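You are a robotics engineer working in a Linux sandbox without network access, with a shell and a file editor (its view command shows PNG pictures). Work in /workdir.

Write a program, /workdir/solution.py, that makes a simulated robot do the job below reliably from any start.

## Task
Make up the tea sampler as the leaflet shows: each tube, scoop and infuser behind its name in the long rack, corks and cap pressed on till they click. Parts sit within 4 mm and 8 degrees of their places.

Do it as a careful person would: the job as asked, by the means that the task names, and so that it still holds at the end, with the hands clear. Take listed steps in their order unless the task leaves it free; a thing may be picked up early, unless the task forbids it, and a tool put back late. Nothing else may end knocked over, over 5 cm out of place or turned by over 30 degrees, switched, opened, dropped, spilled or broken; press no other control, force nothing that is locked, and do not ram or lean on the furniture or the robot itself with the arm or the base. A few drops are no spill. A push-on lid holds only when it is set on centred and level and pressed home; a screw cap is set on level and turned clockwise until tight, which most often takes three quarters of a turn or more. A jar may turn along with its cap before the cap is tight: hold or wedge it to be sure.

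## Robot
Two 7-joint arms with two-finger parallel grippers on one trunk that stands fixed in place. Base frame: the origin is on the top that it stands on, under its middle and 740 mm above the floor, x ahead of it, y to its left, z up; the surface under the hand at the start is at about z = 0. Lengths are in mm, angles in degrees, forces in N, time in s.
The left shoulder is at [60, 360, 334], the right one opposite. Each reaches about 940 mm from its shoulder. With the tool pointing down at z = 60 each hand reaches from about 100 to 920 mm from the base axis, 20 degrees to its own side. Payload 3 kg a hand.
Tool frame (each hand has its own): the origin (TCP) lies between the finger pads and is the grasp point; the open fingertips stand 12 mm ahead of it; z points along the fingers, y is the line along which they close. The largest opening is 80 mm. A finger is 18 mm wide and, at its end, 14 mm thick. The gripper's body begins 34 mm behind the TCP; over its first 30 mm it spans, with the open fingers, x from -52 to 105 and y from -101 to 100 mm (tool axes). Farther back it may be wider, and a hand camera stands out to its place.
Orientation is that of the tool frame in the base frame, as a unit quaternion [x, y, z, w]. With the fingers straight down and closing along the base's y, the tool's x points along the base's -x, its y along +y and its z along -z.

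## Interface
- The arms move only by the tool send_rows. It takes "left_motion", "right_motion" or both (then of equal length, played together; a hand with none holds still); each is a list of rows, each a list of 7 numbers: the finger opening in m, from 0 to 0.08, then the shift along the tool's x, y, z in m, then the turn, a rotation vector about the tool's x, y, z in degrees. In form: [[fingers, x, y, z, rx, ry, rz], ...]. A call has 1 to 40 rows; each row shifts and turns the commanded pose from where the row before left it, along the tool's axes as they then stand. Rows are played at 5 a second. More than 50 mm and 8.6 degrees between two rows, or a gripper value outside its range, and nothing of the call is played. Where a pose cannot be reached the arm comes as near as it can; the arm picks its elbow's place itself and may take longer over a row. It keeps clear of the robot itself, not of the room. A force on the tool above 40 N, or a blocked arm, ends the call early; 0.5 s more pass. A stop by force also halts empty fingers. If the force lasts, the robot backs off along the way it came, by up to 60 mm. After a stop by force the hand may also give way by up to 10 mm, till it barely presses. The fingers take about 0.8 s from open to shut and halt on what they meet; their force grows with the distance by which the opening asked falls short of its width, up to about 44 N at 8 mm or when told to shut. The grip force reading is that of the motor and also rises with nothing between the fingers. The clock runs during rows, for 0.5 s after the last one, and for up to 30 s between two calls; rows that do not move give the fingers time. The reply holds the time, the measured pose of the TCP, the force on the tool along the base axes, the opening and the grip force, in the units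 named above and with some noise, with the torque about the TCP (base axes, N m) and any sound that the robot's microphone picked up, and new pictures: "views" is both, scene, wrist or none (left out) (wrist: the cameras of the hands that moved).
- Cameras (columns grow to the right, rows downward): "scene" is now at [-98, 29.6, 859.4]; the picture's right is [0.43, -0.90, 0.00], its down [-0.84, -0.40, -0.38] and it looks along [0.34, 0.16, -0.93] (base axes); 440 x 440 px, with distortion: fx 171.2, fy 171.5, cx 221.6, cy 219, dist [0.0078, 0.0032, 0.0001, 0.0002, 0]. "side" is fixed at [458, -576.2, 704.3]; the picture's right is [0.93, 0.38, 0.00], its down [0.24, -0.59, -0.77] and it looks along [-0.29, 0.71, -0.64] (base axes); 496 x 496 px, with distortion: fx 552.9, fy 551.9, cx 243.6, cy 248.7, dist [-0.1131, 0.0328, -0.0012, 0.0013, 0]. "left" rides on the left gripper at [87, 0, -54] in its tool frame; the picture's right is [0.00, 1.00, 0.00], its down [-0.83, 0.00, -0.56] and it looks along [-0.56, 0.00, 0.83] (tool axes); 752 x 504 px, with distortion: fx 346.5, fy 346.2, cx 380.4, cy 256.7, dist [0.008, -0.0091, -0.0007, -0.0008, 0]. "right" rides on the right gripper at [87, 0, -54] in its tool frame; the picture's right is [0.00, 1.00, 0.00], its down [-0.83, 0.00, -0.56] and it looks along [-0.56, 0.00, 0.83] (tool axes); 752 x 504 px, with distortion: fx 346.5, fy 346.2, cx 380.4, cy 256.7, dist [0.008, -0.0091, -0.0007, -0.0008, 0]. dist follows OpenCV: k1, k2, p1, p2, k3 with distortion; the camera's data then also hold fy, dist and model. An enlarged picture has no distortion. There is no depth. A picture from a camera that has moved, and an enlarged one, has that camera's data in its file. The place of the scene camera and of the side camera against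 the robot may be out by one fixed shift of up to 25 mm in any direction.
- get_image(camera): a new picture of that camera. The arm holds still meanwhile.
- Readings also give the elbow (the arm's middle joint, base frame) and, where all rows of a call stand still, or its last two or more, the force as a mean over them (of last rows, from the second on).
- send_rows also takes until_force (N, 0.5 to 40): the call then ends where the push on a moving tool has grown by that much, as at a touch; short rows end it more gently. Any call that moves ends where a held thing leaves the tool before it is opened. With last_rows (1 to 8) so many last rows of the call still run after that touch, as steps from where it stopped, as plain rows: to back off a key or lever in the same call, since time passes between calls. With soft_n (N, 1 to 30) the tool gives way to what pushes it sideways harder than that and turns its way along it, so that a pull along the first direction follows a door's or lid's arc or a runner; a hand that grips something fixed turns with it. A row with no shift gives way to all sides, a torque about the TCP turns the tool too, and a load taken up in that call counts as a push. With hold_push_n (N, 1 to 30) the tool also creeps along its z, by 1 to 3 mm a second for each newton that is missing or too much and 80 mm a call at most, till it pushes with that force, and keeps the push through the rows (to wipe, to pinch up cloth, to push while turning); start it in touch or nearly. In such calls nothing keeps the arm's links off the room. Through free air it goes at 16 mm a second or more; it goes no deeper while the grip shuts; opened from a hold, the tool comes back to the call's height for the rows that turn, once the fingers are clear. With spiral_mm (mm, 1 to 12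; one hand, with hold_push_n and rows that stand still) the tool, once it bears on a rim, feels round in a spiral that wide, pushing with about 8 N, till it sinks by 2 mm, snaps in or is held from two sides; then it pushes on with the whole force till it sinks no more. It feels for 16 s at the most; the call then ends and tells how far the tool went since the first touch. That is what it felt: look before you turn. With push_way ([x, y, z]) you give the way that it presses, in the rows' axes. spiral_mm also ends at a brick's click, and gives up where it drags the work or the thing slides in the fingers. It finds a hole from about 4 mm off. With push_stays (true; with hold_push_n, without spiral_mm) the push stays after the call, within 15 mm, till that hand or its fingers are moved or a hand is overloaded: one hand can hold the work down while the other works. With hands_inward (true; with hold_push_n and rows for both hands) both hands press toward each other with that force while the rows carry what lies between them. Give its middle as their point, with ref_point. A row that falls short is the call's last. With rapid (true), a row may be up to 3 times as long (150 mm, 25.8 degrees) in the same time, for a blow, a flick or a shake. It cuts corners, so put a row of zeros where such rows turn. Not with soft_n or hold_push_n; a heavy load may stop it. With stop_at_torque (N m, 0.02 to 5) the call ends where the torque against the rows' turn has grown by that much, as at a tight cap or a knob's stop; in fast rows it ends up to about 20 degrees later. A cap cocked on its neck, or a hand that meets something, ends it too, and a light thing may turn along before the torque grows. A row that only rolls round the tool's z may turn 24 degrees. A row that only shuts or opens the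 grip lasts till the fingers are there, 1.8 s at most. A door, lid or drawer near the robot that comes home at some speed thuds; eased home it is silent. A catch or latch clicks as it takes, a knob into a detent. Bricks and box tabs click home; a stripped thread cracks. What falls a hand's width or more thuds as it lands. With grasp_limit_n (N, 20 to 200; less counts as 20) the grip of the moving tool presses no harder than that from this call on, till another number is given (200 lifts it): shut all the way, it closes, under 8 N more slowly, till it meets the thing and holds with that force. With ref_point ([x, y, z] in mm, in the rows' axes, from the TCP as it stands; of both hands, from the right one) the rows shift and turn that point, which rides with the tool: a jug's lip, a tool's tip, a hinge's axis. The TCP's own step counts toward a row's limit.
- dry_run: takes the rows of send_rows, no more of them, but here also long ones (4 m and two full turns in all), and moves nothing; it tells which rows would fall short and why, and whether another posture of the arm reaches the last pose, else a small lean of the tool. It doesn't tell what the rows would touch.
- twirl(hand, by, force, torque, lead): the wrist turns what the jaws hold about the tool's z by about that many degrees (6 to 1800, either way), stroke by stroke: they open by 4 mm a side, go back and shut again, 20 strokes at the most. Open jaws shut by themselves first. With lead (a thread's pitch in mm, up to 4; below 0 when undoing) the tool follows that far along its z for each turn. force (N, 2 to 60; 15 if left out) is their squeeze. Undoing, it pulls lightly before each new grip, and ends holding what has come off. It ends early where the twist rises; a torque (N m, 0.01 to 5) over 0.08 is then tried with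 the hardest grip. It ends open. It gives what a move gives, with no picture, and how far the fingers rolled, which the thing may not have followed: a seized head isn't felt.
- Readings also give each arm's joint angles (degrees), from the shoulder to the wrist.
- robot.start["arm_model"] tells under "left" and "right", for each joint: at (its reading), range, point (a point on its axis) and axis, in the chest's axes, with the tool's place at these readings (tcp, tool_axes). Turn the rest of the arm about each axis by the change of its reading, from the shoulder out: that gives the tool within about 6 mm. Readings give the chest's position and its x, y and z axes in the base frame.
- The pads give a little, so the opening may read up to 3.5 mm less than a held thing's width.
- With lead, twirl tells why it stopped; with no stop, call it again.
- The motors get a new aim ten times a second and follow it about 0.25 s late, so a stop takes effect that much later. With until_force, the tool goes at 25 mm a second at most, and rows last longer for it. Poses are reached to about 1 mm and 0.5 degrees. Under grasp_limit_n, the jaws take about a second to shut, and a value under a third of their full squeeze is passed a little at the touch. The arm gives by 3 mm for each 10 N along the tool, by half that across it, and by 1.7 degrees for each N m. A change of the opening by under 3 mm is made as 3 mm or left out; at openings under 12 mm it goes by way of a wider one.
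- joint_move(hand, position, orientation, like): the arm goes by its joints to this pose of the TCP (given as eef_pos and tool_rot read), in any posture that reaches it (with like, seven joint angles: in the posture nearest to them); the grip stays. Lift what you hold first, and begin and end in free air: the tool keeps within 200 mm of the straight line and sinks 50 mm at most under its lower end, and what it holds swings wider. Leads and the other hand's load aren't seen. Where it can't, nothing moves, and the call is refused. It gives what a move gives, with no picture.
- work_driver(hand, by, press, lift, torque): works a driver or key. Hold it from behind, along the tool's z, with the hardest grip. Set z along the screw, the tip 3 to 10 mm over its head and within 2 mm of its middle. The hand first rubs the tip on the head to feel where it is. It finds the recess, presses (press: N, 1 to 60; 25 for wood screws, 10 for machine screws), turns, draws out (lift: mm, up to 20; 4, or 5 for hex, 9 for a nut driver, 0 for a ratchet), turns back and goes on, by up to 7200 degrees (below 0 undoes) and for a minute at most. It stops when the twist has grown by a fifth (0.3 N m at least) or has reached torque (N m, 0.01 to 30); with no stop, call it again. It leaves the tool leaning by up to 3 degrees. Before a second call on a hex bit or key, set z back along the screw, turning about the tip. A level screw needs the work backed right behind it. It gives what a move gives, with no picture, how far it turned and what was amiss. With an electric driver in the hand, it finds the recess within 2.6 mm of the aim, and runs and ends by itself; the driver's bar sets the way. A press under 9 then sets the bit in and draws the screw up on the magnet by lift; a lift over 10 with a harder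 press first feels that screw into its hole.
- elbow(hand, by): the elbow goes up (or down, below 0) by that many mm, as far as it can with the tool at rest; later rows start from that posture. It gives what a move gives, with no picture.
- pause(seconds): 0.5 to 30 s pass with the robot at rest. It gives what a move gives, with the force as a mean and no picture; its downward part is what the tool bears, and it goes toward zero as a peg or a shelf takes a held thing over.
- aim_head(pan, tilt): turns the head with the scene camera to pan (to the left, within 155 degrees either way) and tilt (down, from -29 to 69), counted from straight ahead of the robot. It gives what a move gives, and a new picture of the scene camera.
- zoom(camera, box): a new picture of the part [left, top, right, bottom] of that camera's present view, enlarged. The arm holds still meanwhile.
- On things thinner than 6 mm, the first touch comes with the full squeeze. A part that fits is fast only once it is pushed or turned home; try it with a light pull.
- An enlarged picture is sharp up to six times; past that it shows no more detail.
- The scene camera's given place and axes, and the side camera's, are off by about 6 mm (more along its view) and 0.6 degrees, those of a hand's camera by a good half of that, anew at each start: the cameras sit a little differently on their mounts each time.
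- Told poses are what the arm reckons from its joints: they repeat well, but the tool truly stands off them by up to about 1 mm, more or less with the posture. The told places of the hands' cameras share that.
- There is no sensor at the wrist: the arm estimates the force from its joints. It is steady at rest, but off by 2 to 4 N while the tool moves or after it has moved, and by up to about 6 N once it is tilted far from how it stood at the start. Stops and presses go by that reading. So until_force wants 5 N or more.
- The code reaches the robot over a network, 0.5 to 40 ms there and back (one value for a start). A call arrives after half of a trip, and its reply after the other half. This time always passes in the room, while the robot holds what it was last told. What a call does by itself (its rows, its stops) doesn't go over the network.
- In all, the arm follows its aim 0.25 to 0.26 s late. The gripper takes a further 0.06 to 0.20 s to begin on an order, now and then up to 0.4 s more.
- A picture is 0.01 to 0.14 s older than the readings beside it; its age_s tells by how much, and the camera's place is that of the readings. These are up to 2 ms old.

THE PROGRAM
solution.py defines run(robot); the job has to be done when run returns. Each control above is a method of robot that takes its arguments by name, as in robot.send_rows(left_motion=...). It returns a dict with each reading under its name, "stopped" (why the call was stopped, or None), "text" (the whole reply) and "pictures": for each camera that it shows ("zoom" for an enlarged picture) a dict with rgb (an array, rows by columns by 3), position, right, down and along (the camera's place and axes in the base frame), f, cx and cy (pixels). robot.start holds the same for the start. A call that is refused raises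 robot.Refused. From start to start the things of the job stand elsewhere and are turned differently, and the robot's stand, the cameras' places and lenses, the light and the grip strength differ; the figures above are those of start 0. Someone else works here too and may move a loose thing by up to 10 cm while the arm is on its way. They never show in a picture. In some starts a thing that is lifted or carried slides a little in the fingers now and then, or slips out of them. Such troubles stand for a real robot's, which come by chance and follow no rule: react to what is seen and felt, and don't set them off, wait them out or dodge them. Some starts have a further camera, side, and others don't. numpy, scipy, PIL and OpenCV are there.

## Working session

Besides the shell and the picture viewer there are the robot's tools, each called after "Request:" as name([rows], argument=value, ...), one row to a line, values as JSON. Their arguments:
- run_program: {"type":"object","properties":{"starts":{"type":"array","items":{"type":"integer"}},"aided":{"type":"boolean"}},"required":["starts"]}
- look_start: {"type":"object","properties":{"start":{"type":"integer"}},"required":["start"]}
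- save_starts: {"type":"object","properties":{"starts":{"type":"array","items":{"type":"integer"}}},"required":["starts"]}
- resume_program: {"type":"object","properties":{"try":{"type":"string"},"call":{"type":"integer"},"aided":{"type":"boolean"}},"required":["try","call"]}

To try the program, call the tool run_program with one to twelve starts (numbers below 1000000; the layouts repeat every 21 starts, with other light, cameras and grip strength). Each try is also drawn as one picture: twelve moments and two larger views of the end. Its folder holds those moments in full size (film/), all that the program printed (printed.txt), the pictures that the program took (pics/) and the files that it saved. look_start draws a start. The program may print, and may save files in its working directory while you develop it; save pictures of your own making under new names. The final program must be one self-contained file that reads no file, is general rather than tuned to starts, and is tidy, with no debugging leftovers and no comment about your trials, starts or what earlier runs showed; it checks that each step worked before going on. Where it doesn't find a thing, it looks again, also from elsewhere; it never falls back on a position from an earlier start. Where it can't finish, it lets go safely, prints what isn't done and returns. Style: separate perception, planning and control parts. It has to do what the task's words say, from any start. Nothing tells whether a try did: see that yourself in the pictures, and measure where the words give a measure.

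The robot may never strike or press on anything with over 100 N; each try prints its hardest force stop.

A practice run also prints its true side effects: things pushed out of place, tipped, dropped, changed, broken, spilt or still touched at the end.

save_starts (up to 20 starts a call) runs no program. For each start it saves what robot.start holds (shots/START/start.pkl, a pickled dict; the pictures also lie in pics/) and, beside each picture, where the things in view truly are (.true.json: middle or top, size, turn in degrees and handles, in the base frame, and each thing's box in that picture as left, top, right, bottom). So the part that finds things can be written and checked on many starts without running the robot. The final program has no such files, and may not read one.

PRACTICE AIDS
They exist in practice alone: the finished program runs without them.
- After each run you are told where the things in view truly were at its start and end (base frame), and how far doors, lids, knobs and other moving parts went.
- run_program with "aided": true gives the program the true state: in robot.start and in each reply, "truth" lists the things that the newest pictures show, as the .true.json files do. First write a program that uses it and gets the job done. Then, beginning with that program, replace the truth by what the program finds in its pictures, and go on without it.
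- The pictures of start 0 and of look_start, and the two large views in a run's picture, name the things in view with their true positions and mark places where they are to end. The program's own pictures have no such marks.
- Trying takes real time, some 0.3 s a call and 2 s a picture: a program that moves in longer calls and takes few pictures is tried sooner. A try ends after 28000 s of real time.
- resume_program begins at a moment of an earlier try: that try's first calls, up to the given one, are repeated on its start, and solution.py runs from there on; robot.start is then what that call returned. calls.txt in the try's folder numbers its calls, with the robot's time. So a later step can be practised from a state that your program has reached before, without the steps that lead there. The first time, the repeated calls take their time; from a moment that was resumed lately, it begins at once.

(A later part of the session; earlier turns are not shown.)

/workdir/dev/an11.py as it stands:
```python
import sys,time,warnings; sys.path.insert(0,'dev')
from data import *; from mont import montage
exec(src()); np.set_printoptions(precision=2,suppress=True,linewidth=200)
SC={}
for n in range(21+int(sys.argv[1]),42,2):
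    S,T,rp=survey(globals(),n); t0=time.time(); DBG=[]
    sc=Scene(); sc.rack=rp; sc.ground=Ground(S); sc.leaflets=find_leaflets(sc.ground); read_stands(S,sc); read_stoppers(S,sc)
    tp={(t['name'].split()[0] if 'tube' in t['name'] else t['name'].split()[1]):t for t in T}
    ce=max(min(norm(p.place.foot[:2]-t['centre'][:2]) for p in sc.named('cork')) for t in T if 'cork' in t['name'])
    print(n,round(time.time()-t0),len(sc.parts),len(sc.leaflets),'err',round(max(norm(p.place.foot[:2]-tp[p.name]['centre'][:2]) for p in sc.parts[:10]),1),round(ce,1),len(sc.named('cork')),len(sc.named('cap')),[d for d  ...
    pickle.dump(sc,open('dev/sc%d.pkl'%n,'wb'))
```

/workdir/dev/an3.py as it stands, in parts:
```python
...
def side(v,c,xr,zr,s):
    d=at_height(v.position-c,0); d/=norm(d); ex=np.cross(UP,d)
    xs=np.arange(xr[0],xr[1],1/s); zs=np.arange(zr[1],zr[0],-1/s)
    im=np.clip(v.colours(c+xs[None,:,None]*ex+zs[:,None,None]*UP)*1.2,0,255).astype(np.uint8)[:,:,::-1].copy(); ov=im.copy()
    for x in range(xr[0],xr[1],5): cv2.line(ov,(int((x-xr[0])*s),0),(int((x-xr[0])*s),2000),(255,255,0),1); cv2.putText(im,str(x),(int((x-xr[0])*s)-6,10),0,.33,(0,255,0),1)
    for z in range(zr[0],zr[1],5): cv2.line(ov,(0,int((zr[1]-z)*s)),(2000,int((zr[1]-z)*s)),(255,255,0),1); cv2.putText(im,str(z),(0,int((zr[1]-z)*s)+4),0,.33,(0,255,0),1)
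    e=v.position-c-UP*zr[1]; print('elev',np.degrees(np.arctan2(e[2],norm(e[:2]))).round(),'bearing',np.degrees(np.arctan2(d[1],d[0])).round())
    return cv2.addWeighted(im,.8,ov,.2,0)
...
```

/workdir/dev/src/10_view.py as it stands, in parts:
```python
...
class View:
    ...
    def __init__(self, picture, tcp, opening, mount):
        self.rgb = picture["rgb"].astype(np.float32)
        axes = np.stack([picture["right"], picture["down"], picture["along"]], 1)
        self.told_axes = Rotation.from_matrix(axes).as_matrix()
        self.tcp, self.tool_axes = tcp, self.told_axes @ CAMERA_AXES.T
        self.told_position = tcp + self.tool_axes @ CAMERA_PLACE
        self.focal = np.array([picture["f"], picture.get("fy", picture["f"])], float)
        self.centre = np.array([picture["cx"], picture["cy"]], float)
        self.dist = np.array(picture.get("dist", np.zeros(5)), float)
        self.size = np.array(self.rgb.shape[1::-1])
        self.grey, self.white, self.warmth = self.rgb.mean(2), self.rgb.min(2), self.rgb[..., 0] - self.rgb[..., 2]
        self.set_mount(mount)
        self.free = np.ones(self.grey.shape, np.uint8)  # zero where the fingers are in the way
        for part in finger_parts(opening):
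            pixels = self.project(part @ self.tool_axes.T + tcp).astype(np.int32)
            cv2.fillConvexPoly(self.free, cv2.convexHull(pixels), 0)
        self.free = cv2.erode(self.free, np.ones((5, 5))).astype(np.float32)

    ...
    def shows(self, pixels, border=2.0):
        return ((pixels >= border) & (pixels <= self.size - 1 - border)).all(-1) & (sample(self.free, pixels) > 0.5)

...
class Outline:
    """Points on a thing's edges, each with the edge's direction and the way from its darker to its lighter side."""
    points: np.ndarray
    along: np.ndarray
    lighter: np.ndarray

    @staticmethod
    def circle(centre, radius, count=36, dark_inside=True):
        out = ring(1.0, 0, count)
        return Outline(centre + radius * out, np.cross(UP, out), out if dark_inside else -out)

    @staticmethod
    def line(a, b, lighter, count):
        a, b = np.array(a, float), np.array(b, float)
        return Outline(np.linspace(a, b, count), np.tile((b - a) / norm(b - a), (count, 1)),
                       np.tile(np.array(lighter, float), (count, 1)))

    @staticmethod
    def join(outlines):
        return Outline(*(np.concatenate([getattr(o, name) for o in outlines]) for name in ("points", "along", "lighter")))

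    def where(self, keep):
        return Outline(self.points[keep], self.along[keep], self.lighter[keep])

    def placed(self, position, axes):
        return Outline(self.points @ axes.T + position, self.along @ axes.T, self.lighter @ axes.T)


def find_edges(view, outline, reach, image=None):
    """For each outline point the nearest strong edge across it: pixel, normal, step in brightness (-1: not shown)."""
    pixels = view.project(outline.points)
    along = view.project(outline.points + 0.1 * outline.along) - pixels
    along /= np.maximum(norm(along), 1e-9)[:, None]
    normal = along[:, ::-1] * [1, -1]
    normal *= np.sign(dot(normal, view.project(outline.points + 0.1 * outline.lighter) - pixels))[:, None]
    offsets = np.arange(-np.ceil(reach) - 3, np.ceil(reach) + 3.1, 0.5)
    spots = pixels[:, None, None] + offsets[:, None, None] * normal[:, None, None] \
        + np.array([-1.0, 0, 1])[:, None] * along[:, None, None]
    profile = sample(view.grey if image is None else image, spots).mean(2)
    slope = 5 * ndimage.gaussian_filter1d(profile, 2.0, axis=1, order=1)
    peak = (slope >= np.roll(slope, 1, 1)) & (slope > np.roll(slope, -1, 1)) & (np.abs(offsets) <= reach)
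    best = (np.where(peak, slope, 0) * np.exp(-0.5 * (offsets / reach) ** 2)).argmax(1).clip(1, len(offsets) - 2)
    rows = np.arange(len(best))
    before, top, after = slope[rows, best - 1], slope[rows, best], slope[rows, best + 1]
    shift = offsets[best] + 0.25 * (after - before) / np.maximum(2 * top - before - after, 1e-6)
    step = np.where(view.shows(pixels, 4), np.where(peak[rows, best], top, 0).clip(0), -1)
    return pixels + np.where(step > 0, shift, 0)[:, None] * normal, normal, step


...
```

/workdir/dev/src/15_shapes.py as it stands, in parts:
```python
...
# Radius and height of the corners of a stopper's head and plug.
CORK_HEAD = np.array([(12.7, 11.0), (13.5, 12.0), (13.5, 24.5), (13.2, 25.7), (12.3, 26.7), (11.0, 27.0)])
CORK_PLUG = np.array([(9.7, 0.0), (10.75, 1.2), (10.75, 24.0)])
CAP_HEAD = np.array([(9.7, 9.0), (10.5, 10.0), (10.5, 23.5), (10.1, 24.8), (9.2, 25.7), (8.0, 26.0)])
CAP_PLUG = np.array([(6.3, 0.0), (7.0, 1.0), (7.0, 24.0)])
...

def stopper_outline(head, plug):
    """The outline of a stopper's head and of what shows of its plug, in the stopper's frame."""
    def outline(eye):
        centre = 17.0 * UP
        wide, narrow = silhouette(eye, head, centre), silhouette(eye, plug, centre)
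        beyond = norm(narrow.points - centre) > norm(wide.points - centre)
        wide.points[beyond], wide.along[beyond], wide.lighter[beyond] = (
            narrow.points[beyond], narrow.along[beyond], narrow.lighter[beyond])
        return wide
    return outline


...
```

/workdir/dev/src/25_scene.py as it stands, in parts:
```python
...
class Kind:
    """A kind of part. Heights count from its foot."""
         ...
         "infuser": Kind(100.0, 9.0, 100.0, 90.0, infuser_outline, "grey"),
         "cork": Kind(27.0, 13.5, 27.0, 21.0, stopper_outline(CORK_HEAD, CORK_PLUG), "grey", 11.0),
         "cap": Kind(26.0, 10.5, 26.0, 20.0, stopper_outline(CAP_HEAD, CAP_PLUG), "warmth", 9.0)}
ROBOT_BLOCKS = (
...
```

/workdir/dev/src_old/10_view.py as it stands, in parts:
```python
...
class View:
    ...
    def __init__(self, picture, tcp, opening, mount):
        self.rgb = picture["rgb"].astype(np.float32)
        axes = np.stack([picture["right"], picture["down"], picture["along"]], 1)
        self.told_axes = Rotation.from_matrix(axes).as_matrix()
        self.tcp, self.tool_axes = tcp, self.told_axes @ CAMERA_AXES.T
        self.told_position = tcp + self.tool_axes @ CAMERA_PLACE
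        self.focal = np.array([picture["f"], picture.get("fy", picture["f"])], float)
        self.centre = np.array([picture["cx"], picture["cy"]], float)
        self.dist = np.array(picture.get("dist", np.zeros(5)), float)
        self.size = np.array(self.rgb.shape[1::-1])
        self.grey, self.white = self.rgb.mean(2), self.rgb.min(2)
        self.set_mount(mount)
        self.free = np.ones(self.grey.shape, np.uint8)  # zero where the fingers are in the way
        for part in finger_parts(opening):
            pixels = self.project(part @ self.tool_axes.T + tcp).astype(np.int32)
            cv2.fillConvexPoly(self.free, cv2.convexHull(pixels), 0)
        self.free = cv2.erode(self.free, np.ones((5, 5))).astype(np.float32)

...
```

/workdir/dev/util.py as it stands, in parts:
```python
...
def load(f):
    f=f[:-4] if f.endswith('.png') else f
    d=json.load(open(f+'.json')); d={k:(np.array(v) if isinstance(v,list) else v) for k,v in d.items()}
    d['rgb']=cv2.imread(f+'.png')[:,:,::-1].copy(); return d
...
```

View /workdir/v/a.png

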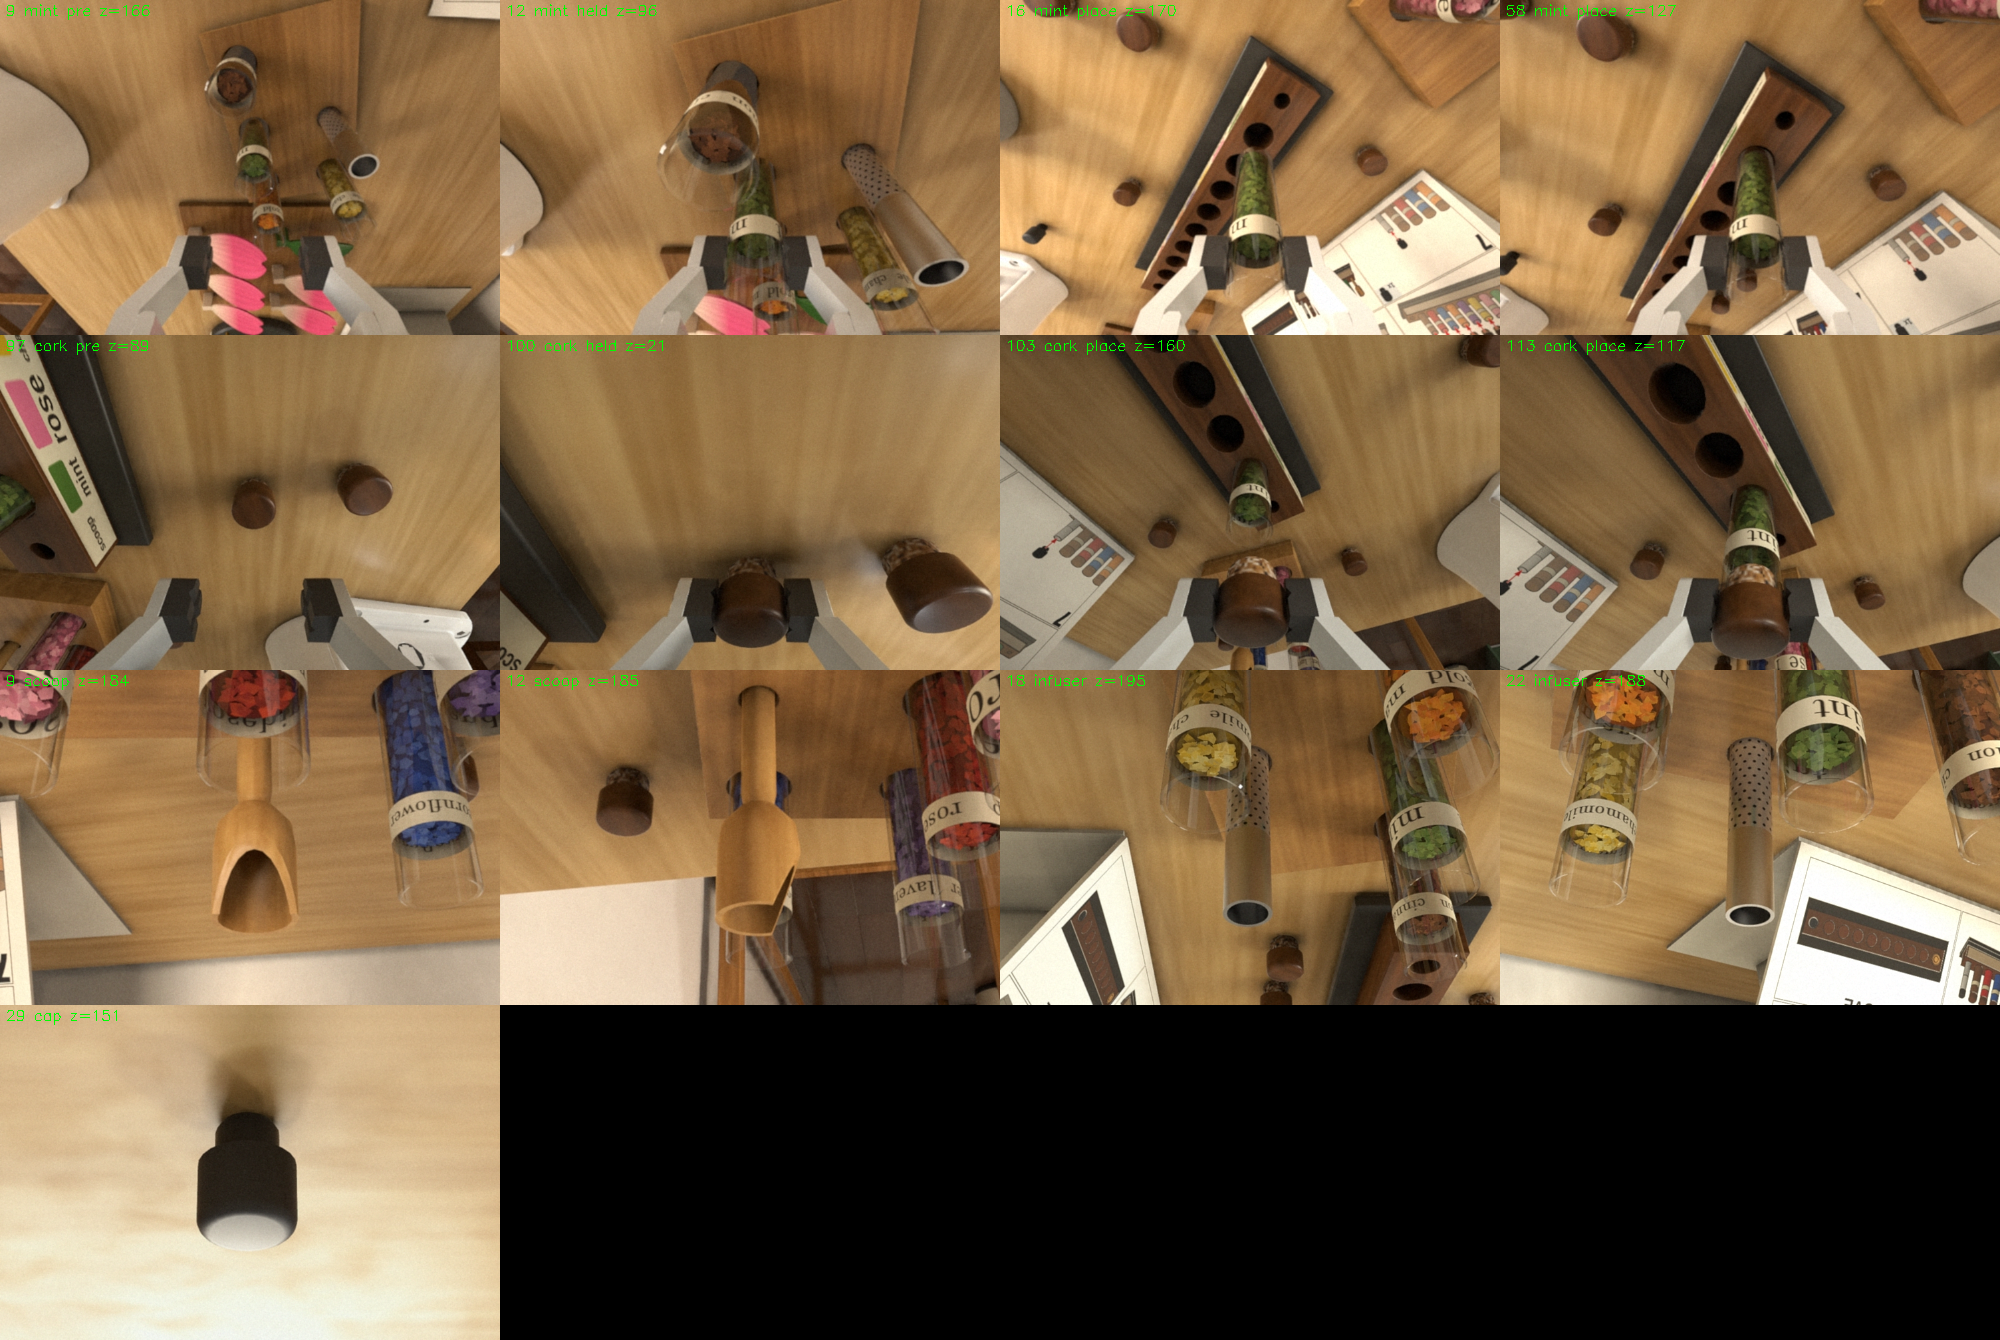

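```bash
cd /workdir && python3 - <<'E'
import pickle,numpy as np
log=pickle.load(open('runs/008_start1/log.pkl','rb'))
for i,(n,k,r,t) in enumerate(log):
    if n=='send_rows' and (r.get('stopped') or i>102 or 10<i<24):
        h='left' if 'left_motion' in k else 'right'; m=np.array(k[h+'_motion'])
        print(i,h[0],len(m),(m[:,1:4].sum(0)*1000).round(1),m[-1,0],{a:b for a,b in k.items() if 'motion' not in a},r['time_s'],r[h+'_eef_pos'],r[h+'_ft_force'],r[h+'_width'],r.get('heard'),r['stopped'])
print(log[110][2].keys()); print(log[110][2]['text'])
E
```

```text
11 l 2 [ 0.  0. 25.] 0.042 {'views': 'wrist'} 19.1 [313.9, -339.9, 96.1] [-0.1, 1.3, 2.2] 42.0 None None
12 l 2 [0. 0. 0.] 0.0 {'views': 'wrist'} 20.4 [314.0, -339.9, 96.3] [0.0, 1.2, 2.5] 25.7 None None
13 l 6 [   0.    0. -140.] 0.0 {'views': 'wrist'} 22.2 [314.1, -339.4, 236.2] [0.8, -0.1, 0.2] 25.7 None None
16 l 2 [ 0.  0. 66.] 0.0 {'views': 'wrist'} 27.8 [266.2, 125.8, 169.6] [0.6, 0.2, 1.3] 25.7 None None
17 l 3 [ 0.  0. 30.] 0.0 {'views': 'wrist'} 28.9 [266.2, 126.1, 140.0] [0.1, 0.8, 1.4] 25.7 None None
18 l 3 [0. 0. 4.] 0.0 {} 30.1 [266.3, 126.1, 136.3] [-0.2, 0.5, 1.1] 25.7 None None
19 l 6 [ 0.  0. 16.] 0.0 {'until_force': 8} 31.8 [267.4, 126.8, 127.6] [0.9, 0.7, 0.3] 25.6 None stopped in row 6 (left hand): the force on the tool changed by as much as was asked; the commanded pose now lies on the row's line, as far along as the tool got
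20 l 1 [ 0.   0.  -8.4] 0.0 {} 32.5 [266.5, 125.7, 135.7] [0.2, -0.6, -1.1] 25.6 None None
21 l 3 [-0.5 -0.7 -0. ] 0.0 {} 33.6 [265.8, 125.0, 136.0] [0.2, -0.3, -0.6] 25.6 None None
22 l 6 [ 0.3  1.5 16. ] 0.0 {'until_force': 8} 35.2 [266.9, 126.7, 127.7] [1.7, 0.8, 1.2] 25.6 None stopped in row 5 (left hand): the force on the tool changed by as much as was asked; the commanded pose now lies on the row's line, as far along as the tool got
23 l 1 [ 0.   0.  -8.3] 0.0 {} 36.0 [266.2, 125.7, 135.2] [0.5, 0.4, -0.2] 25.6 None None
31 l 6 [ 0.  0. 16.] 0.0 {'until_force': 8} 46.3 [266.6, 126.8, 128.1] [2.6, 0.1, 1.0] 25.6 None stopped in row 5 (left hand): the force on the tool changed by as much as was asked; the commanded pose now lies on the row's line, as far along as the tool got
34 l 6 [ 0.  0. 16.] 0.0 {'until_force': 8} 49.4 [264.2, 126.0, 130.7] [0.5, 1.4, 2.3] 25.6 None stopped in row 4 (left hand): the force on the tool changed by as much as was asked; the commanded pose now lies on the row's line, as far along as the tool got
37 l 6 [ 0.  0. 16.] 0.0 {'until_force': 8} 52.6 [263.4, 126.0, 130.6] [0.2, 0.3, 1.7] 25.6 None stopped in row 4 (left hand): the force on the tool changed by as much as was asked; the commanded pose now lies on the row's line, as far along as the tool got
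40 l 6 [ 0.  0. 16.] 0.0 {'until_force': 8} 56.0 [266.7, 127.3, 128.4] [1.5, 0.3, 0.9] 25.6 None stopped in row 5 (left hand): the force on the tool changed by as much as was asked; the commanded pose now lies on the row's line, as far along as the tool got
43 l 6 [ 0.  0. 16.] 0.0 {'until_force': 8} 59.5 [266.4, 127.7, 128.4] [3.9, 0.9, -0.2] 25.6 None stopped in row 5 (left hand): the force on the tool changed by as much as was asked; the commanded pose now lies on the row's line, as far along as the tool got
49 l 6 [ 0.  0. 16.] 0.0 {'until_force': 8} 66.8 [267.3, 125.8, 128.0] [1.4, 0.9, 1.6] 25.6 None stopped in row 5 (left hand): the force on the tool changed by as much as was asked; the commanded pose now lies on the row's line, as far along as the tool got
52 l 6 [ 0.  0. 16.] 0.0 {'until_force': 8} 70.0 [265.2, 123.3, 130.5] [1.1, 0.2, 2.3] 25.6 None stopped in row 4 (left hand): the force on the tool changed by as much as was asked; the commanded pose now lies on the row's line, as far along as the tool got
55 l 6 [ 0.  0. 16.] 0.0 {'until_force': 8} 73.2 [266.0, 123.3, 130.6] [0.3, -0.6, 2.6] 25.6 None stopped in row 4 (left hand): the force on the tool changed by as much as was asked; the commanded pose now lies on the row's line, as far along as the tool got
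58 l 12 [ 0.  0. 45.] 0.0 {'until_force': 8, 'views': 'wrist'} 76.4 [266.9, 126.2, 127.3] [1.9, 1.8, -0.1] 25.6 None stopped in row 5 (left hand): the force on the tool changed by as much as was asked; the commanded pose now lies on the row's line, as far along as the tool got
68 l 6 [ -90.     0.  -107.2] 0.0 {'views': 'wrist'} 89.3 [330.1, 379.2, 169.3] [2.2, -1.5, 0.0] 0.0 None stopped in row 4 (left hand): the held thing left the tool; the commanded pose is now the measured one
103 r 3 [-0.  0. 95.] 0.0 {'views': 'wrist'} 143.4 [265.9, 126.1, 160.1] [-1.0, 0.5, 1.8] 26.2 None None
104 r 3 [ 0.  0. 28.] 0.0 {'views': 'wrist'} 144.5 [266.2, 126.1, 131.9] [-1.6, 2.0, -0.2] 26.2 None None
105 r 3 [0. 0. 6.] 0.0 {} 145.7 [266.3, 126.2, 126.4] [-0.9, 1.9, 0.0] 26.2 None None
106 r 3 [0.  0.  1.5] 0.0 {} 146.8 [266.4, 126.0, 124.6] [-0.4, 0.7, 0.0] 26.2 None None
107 r 3 [0.  0.  1.5] 0.0 {} 147.9 [266.7, 126.2, 124.2] [0.6, 0.4, 2.5] 26.2 None None
108 r 3 [0.  0.  1.5] 0.0 {} 149.0 [267.0, 126.4, 124.0] [-0.2, -0.9, 5.1] 26.2 None None
109 r 3 [0.9 0.7 4. ] 0.0 {} 150.2 [265.7, 126.5, 122.1] [0.3, 1.0, 9.9] 26.2 None None
110 r 3 [ 0.3 -0.5  3.6] 0.0 {} 151.3 [265.8, 127.0, 121.8] [-1.1, 0.2, 20.2] 26.2 None None
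111 r 3 [ 0.8 -0.7  4.8] 0.0 {} 152.4 [266.4, 127.3, 120.9] [-0.8, -1.7, 26.1] 26.2 snap None
112 r 3 [ 1.3 -0.3  5.4] 0.0 {} 153.6 [266.8, 126.8, 117.5] [-1.8, 0.4, 30.7] 26.2 None None
113 r 1 [0. 0. 0.] 0.0 {'views': 'wrist'} 154.3 [266.8, 126.5, 116.9] [-2.0, 0.8, 31.0] 26.2 None None
114 r 2 [0. 0. 0.] 0.036 {'views': 'wrist'} 156.0 [266.7, 126.4, 117.0] [0.8, -0.5, 1.3] 36.2 None None
115 r 2 [  1.1   0.3 -42.5] 0.036 {'views': 'wrist'} 156.9 [264.6, 122.0, 145.9] [-0.8, 1.1, -0.6] 36.2 None None
116 r 3 [  -3.3    1.  -104.1] 0.036 {'views': 'wrist'} 158.0 [265.8, 126.5, 250.8] [-0.9, -0.7, -0.3] 36.2 None None
dict_keys(['stopped', 'text', 'time_s', 'left_eef_pos', 'left_tool_rot', 'left_ft_force', 'left_mean force', 'left_moment', 'left_width', 'left_finger_force', 'left_joint angles', 'left_elbow', 'right_eef_pos', 'right_tool_rot', 'right_ft_force', 'right_mean force', 'right_moment', 'right_width', 'right_finger_force', 'right_joint angles', 'right_elbow', "right joints allow a turn about the tool's z of", 'chest position', 'chest axes', 'head pan, tilt', 'truth', 'pics'])
time_s: 151.3
left_eef_pos: [134.5, 360.2, 1071.8]
left_tool_rot: [0.0, 0.676, -0.001, 0.737]
left_ft_force: [2.6, 0.5, -1.4]
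left_mean force: [2.57, 0.52, -1.37]
left_moment: [-0.05, 0.08, -0.21]
left_width: 36.0
left_finger_force: 0.1
left_joint angles: [-0.3, -54.9, -0.1, 79.9, 0.3, 60.0, -0.1]
left_elbow: [-151.0, 359.0, 583.1]
right_eef_pos: [265.8, 127.0, 121.8]
right_tool_rot: [-0.502, 0.865, 0.0, 0.001]
right_ft_force: [-1.1, 0.2, 20.2]
right_mean force: [-1.03, 0.25, 20.07]
right_moment: [0.21, -0.07, -0.13]
right_width: 26.2
right_finger_force: 32.8
right_joint angles: [34.0, 19.8, 31.8, 131.3, -19.4, 33.1, 20.5]
right_elbow: [179.1, -227.0, 608.0]
right joints allow a turn about the tool's z of: [110.0, -260.0]
chest position: [-0.0, 0.0, 334.1]
chest axes: [[1.0, 0.0, 0.0002], [0.0, 1.0, 0.0001], [-0.0002, -0.0001, 1.0]]
head pan, tilt: [0.6, 66.4]
```

```bash
cd /workdir && python3 - <<'E'
import re
def sub(f,a,b):
    s=open(f).read(); assert s.count(a)==1,(f,a,s.count(a)); open(f,'w').write(s.replace(a,b))
f='dev/src/10_view.py'
sub(f,"""        self.grey, self.white, self.warmth = self.rgb.mean(2), self.rgb.min(2), self.rgb[..., 0] - self.rgb[..., 2]
""","""        self.grey, self.white = self.rgb.mean(2), self.rgb.min(2)
        self.warmth, self.yellow = self.rgb @ np.float32([1, 0, -1]), self.rgb @ np.float32([-1.36, 4, -2.64])
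""")
sub(f,'''    """Points on a thing's edges, each with the edge's direction and the way from its darker to its lighter side."""''',
'''    """Points on a thing's edges, each with the edge's direction and the way to its lighter side (zero: it has none)."""''')
sub(f,"step = np.where(view.shows(pixels, 4), np.where","step = np.where(view.shows(pixels, 4) & outline.lighter.any(1), np.where")
f='dev/src/15_shapes.py'
sub(f,"CORK_HEAD = np.array([(12.7, 11.0), (13.5, 12.0), (13.5, 24.5), (13.2, 25.7), (12.3, 26.7), (11.0, 27.0)])",
"CORK_HEAD = np.array([(10.5, 12.0), (12.4, 13.0), (13.2, 15.0), (13.2, 24.5), (12.9, 25.7), (12.0, 26.7), (10.7, 27.0)])")
sub(f,'''def stopper_outline(head, plug):
    """The outline of a stopper's head and of what shows of its plug, in the stopper's frame."""''','''def stopper_outline(head, plug, dark_plug):
    """The outline of a stopper's dark head and of what shows of its plug, in the stopper's frame."""''')
sub(f,"narrow.points[beyond], narrow.along[beyond], narrow.lighter[beyond])","narrow.points[beyond], narrow.along[beyond], narrow.lighter[beyond] * dark_plug)")
f='dev/src/25_scene.py'
sub(f,'''"cork": Kind(27.0, 13.5, 27.0, 21.0, stopper_outline(CORK_HEAD, CORK_PLUG), "grey", 11.0)''','''"cork": Kind(27.0, 13.5, 27.0, 22.5, stopper_outline(CORK_HEAD, CORK_PLUG, False), "yellow", 11.0)''')
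sub(f,"stopper_outline(CAP_HEAD, CAP_PLUG)","stopper_outline(CAP_HEAD, CAP_PLUG, True)")
E
sed -n '/^def fit_outline/,$p' dev/src/10_view.py | head -5
(python3 dev/an11.py 0 > /tmp/a0 2>&1 & python3 dev/an11.py 1 > /tmp/a1 2>&1; wait); sort /tmp/a0 /tmp/a1
```

```text
def fit_outline(views, model, guess, spread, reaches, image="grey", faint=3.0):
    """Adjusts `guess` till the outline `model(values, view)` lies on the pictures' edges.

    `spread` is how far each value may be off; `reaches` are the search widths in pixels, round by round.
    """
21 7 19 2 err 1.2 0.9 8 1 [('cap', [256.2, 629.1, 10.5], np.float64(0.5), 268), ('cork', [655.0, 605.8, 13.5], np.float64(0.27), 142)] min 0.91
22 8 19 2 err 1.2 1.0 8 1 [('cork', [408.7, 224.5, 13.5], np.float64(0.45), 71), ('cork', [352.6, 414.7, 13.5], np.float64(0.33), 122)] min 0.98
23 5 19 2 err 1.0 0.7 8 1 [] min 0.93
24 7 19 2 err 1.5 1.2 8 1 [('cap', [114.9, 746.3, 10.5], np.float64(0.09), 28), ('cork', [279.4, 66.8, 13.6], np.float64(0.38), 68)] min 0.94
25 6 19 2 err 0.8 1.3 8 1 [('cap', [86.6, 114.8, 9.8], np.float64(0.81), 100)] min 0.81
26 7 19 2 err 1.1 1.0 8 1 [] min 0.82
27 7 19 2 err 0.9 1.0 8 1 [('cork', [332.9, 418.5, 13.5], np.float64(0.46), 79), ('cork', [414.4, 431.2, 13.5], np.float64(0.35), 89)] min 0.95
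28 9 19 2 err 0.9 0.8 8 1 [('cap', [106.1, -176.1, 10.5], np.float64(0.61), 181), ('cork', [274.0, 383.3, 13.6], np.float64(0.4), 78)] min 0.61
29 5 19 2 err 1.0 0.7 8 1 [] min 0.97
30 5 19 2 err 0.6 0.8 8 1 [] min 0.88
31 6 20 2 err 1.0 1.3 9 1 [('cork', [313.6, 408.4, 13.5], np.float64(0.58), 331)] min 0.58
32 9 19 2 err 1.1 1.2 8 1 [('cork', [145.7, -349.8, 13.4], np.float64(0.39), 276)] min 0.82
33 10 19 2 err 1.4 0.7 8 1 [('cork', [422.3, 421.0, 13.5], np.float64(0.39), 234), ('cap', [426.1, 564.3, 10.5], np.float64(0.32), 294)] min 0.78
34 6 19 2 err 1.2 1.6 8 1 [] min 0.85
35 16 19 2 err 2.4 1.3 8 1 [('cork', [312.2, 443.1, 13.6], np.float64(0.4), 25), ('cork', [234.3, 460.9, 13.5], np.float64(0.44), 2)] min 0.71
36 7 19 2 err 1.0 0.6 8 1 [('cap', [103.9, 9.4, 10.5], np.float64(0.96), 32)] min 0.96
37 7 19 2 err 1.1 1.2 8 1 [('cap', [157.5, 8.0, 10.4], np.float64(0.94), 282)] min 0.87
38 5 19 2 err 1.0 1.1 8 1 [] min 0.93
39 5 19 2 err 0.7 0.8 8 1 [] min 0.89
40 6 19 2 err 0.8 0.6 8 1 [('cork', [348.9, 399.9, 13.5], np.float64(0.46), 156)] min 0.93
41 9 19 2 err 1.5 1.1 8 1 [('cork', [491.3, 369.4, 13.6], np.float64(0.54), 272), ('cork', [406.5, 451.6, 13.5], np.float64(0.39), 152), ('cork', [454.2, 448.7, 13.4], np.float64(0.25), 35)] min 0.91
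```

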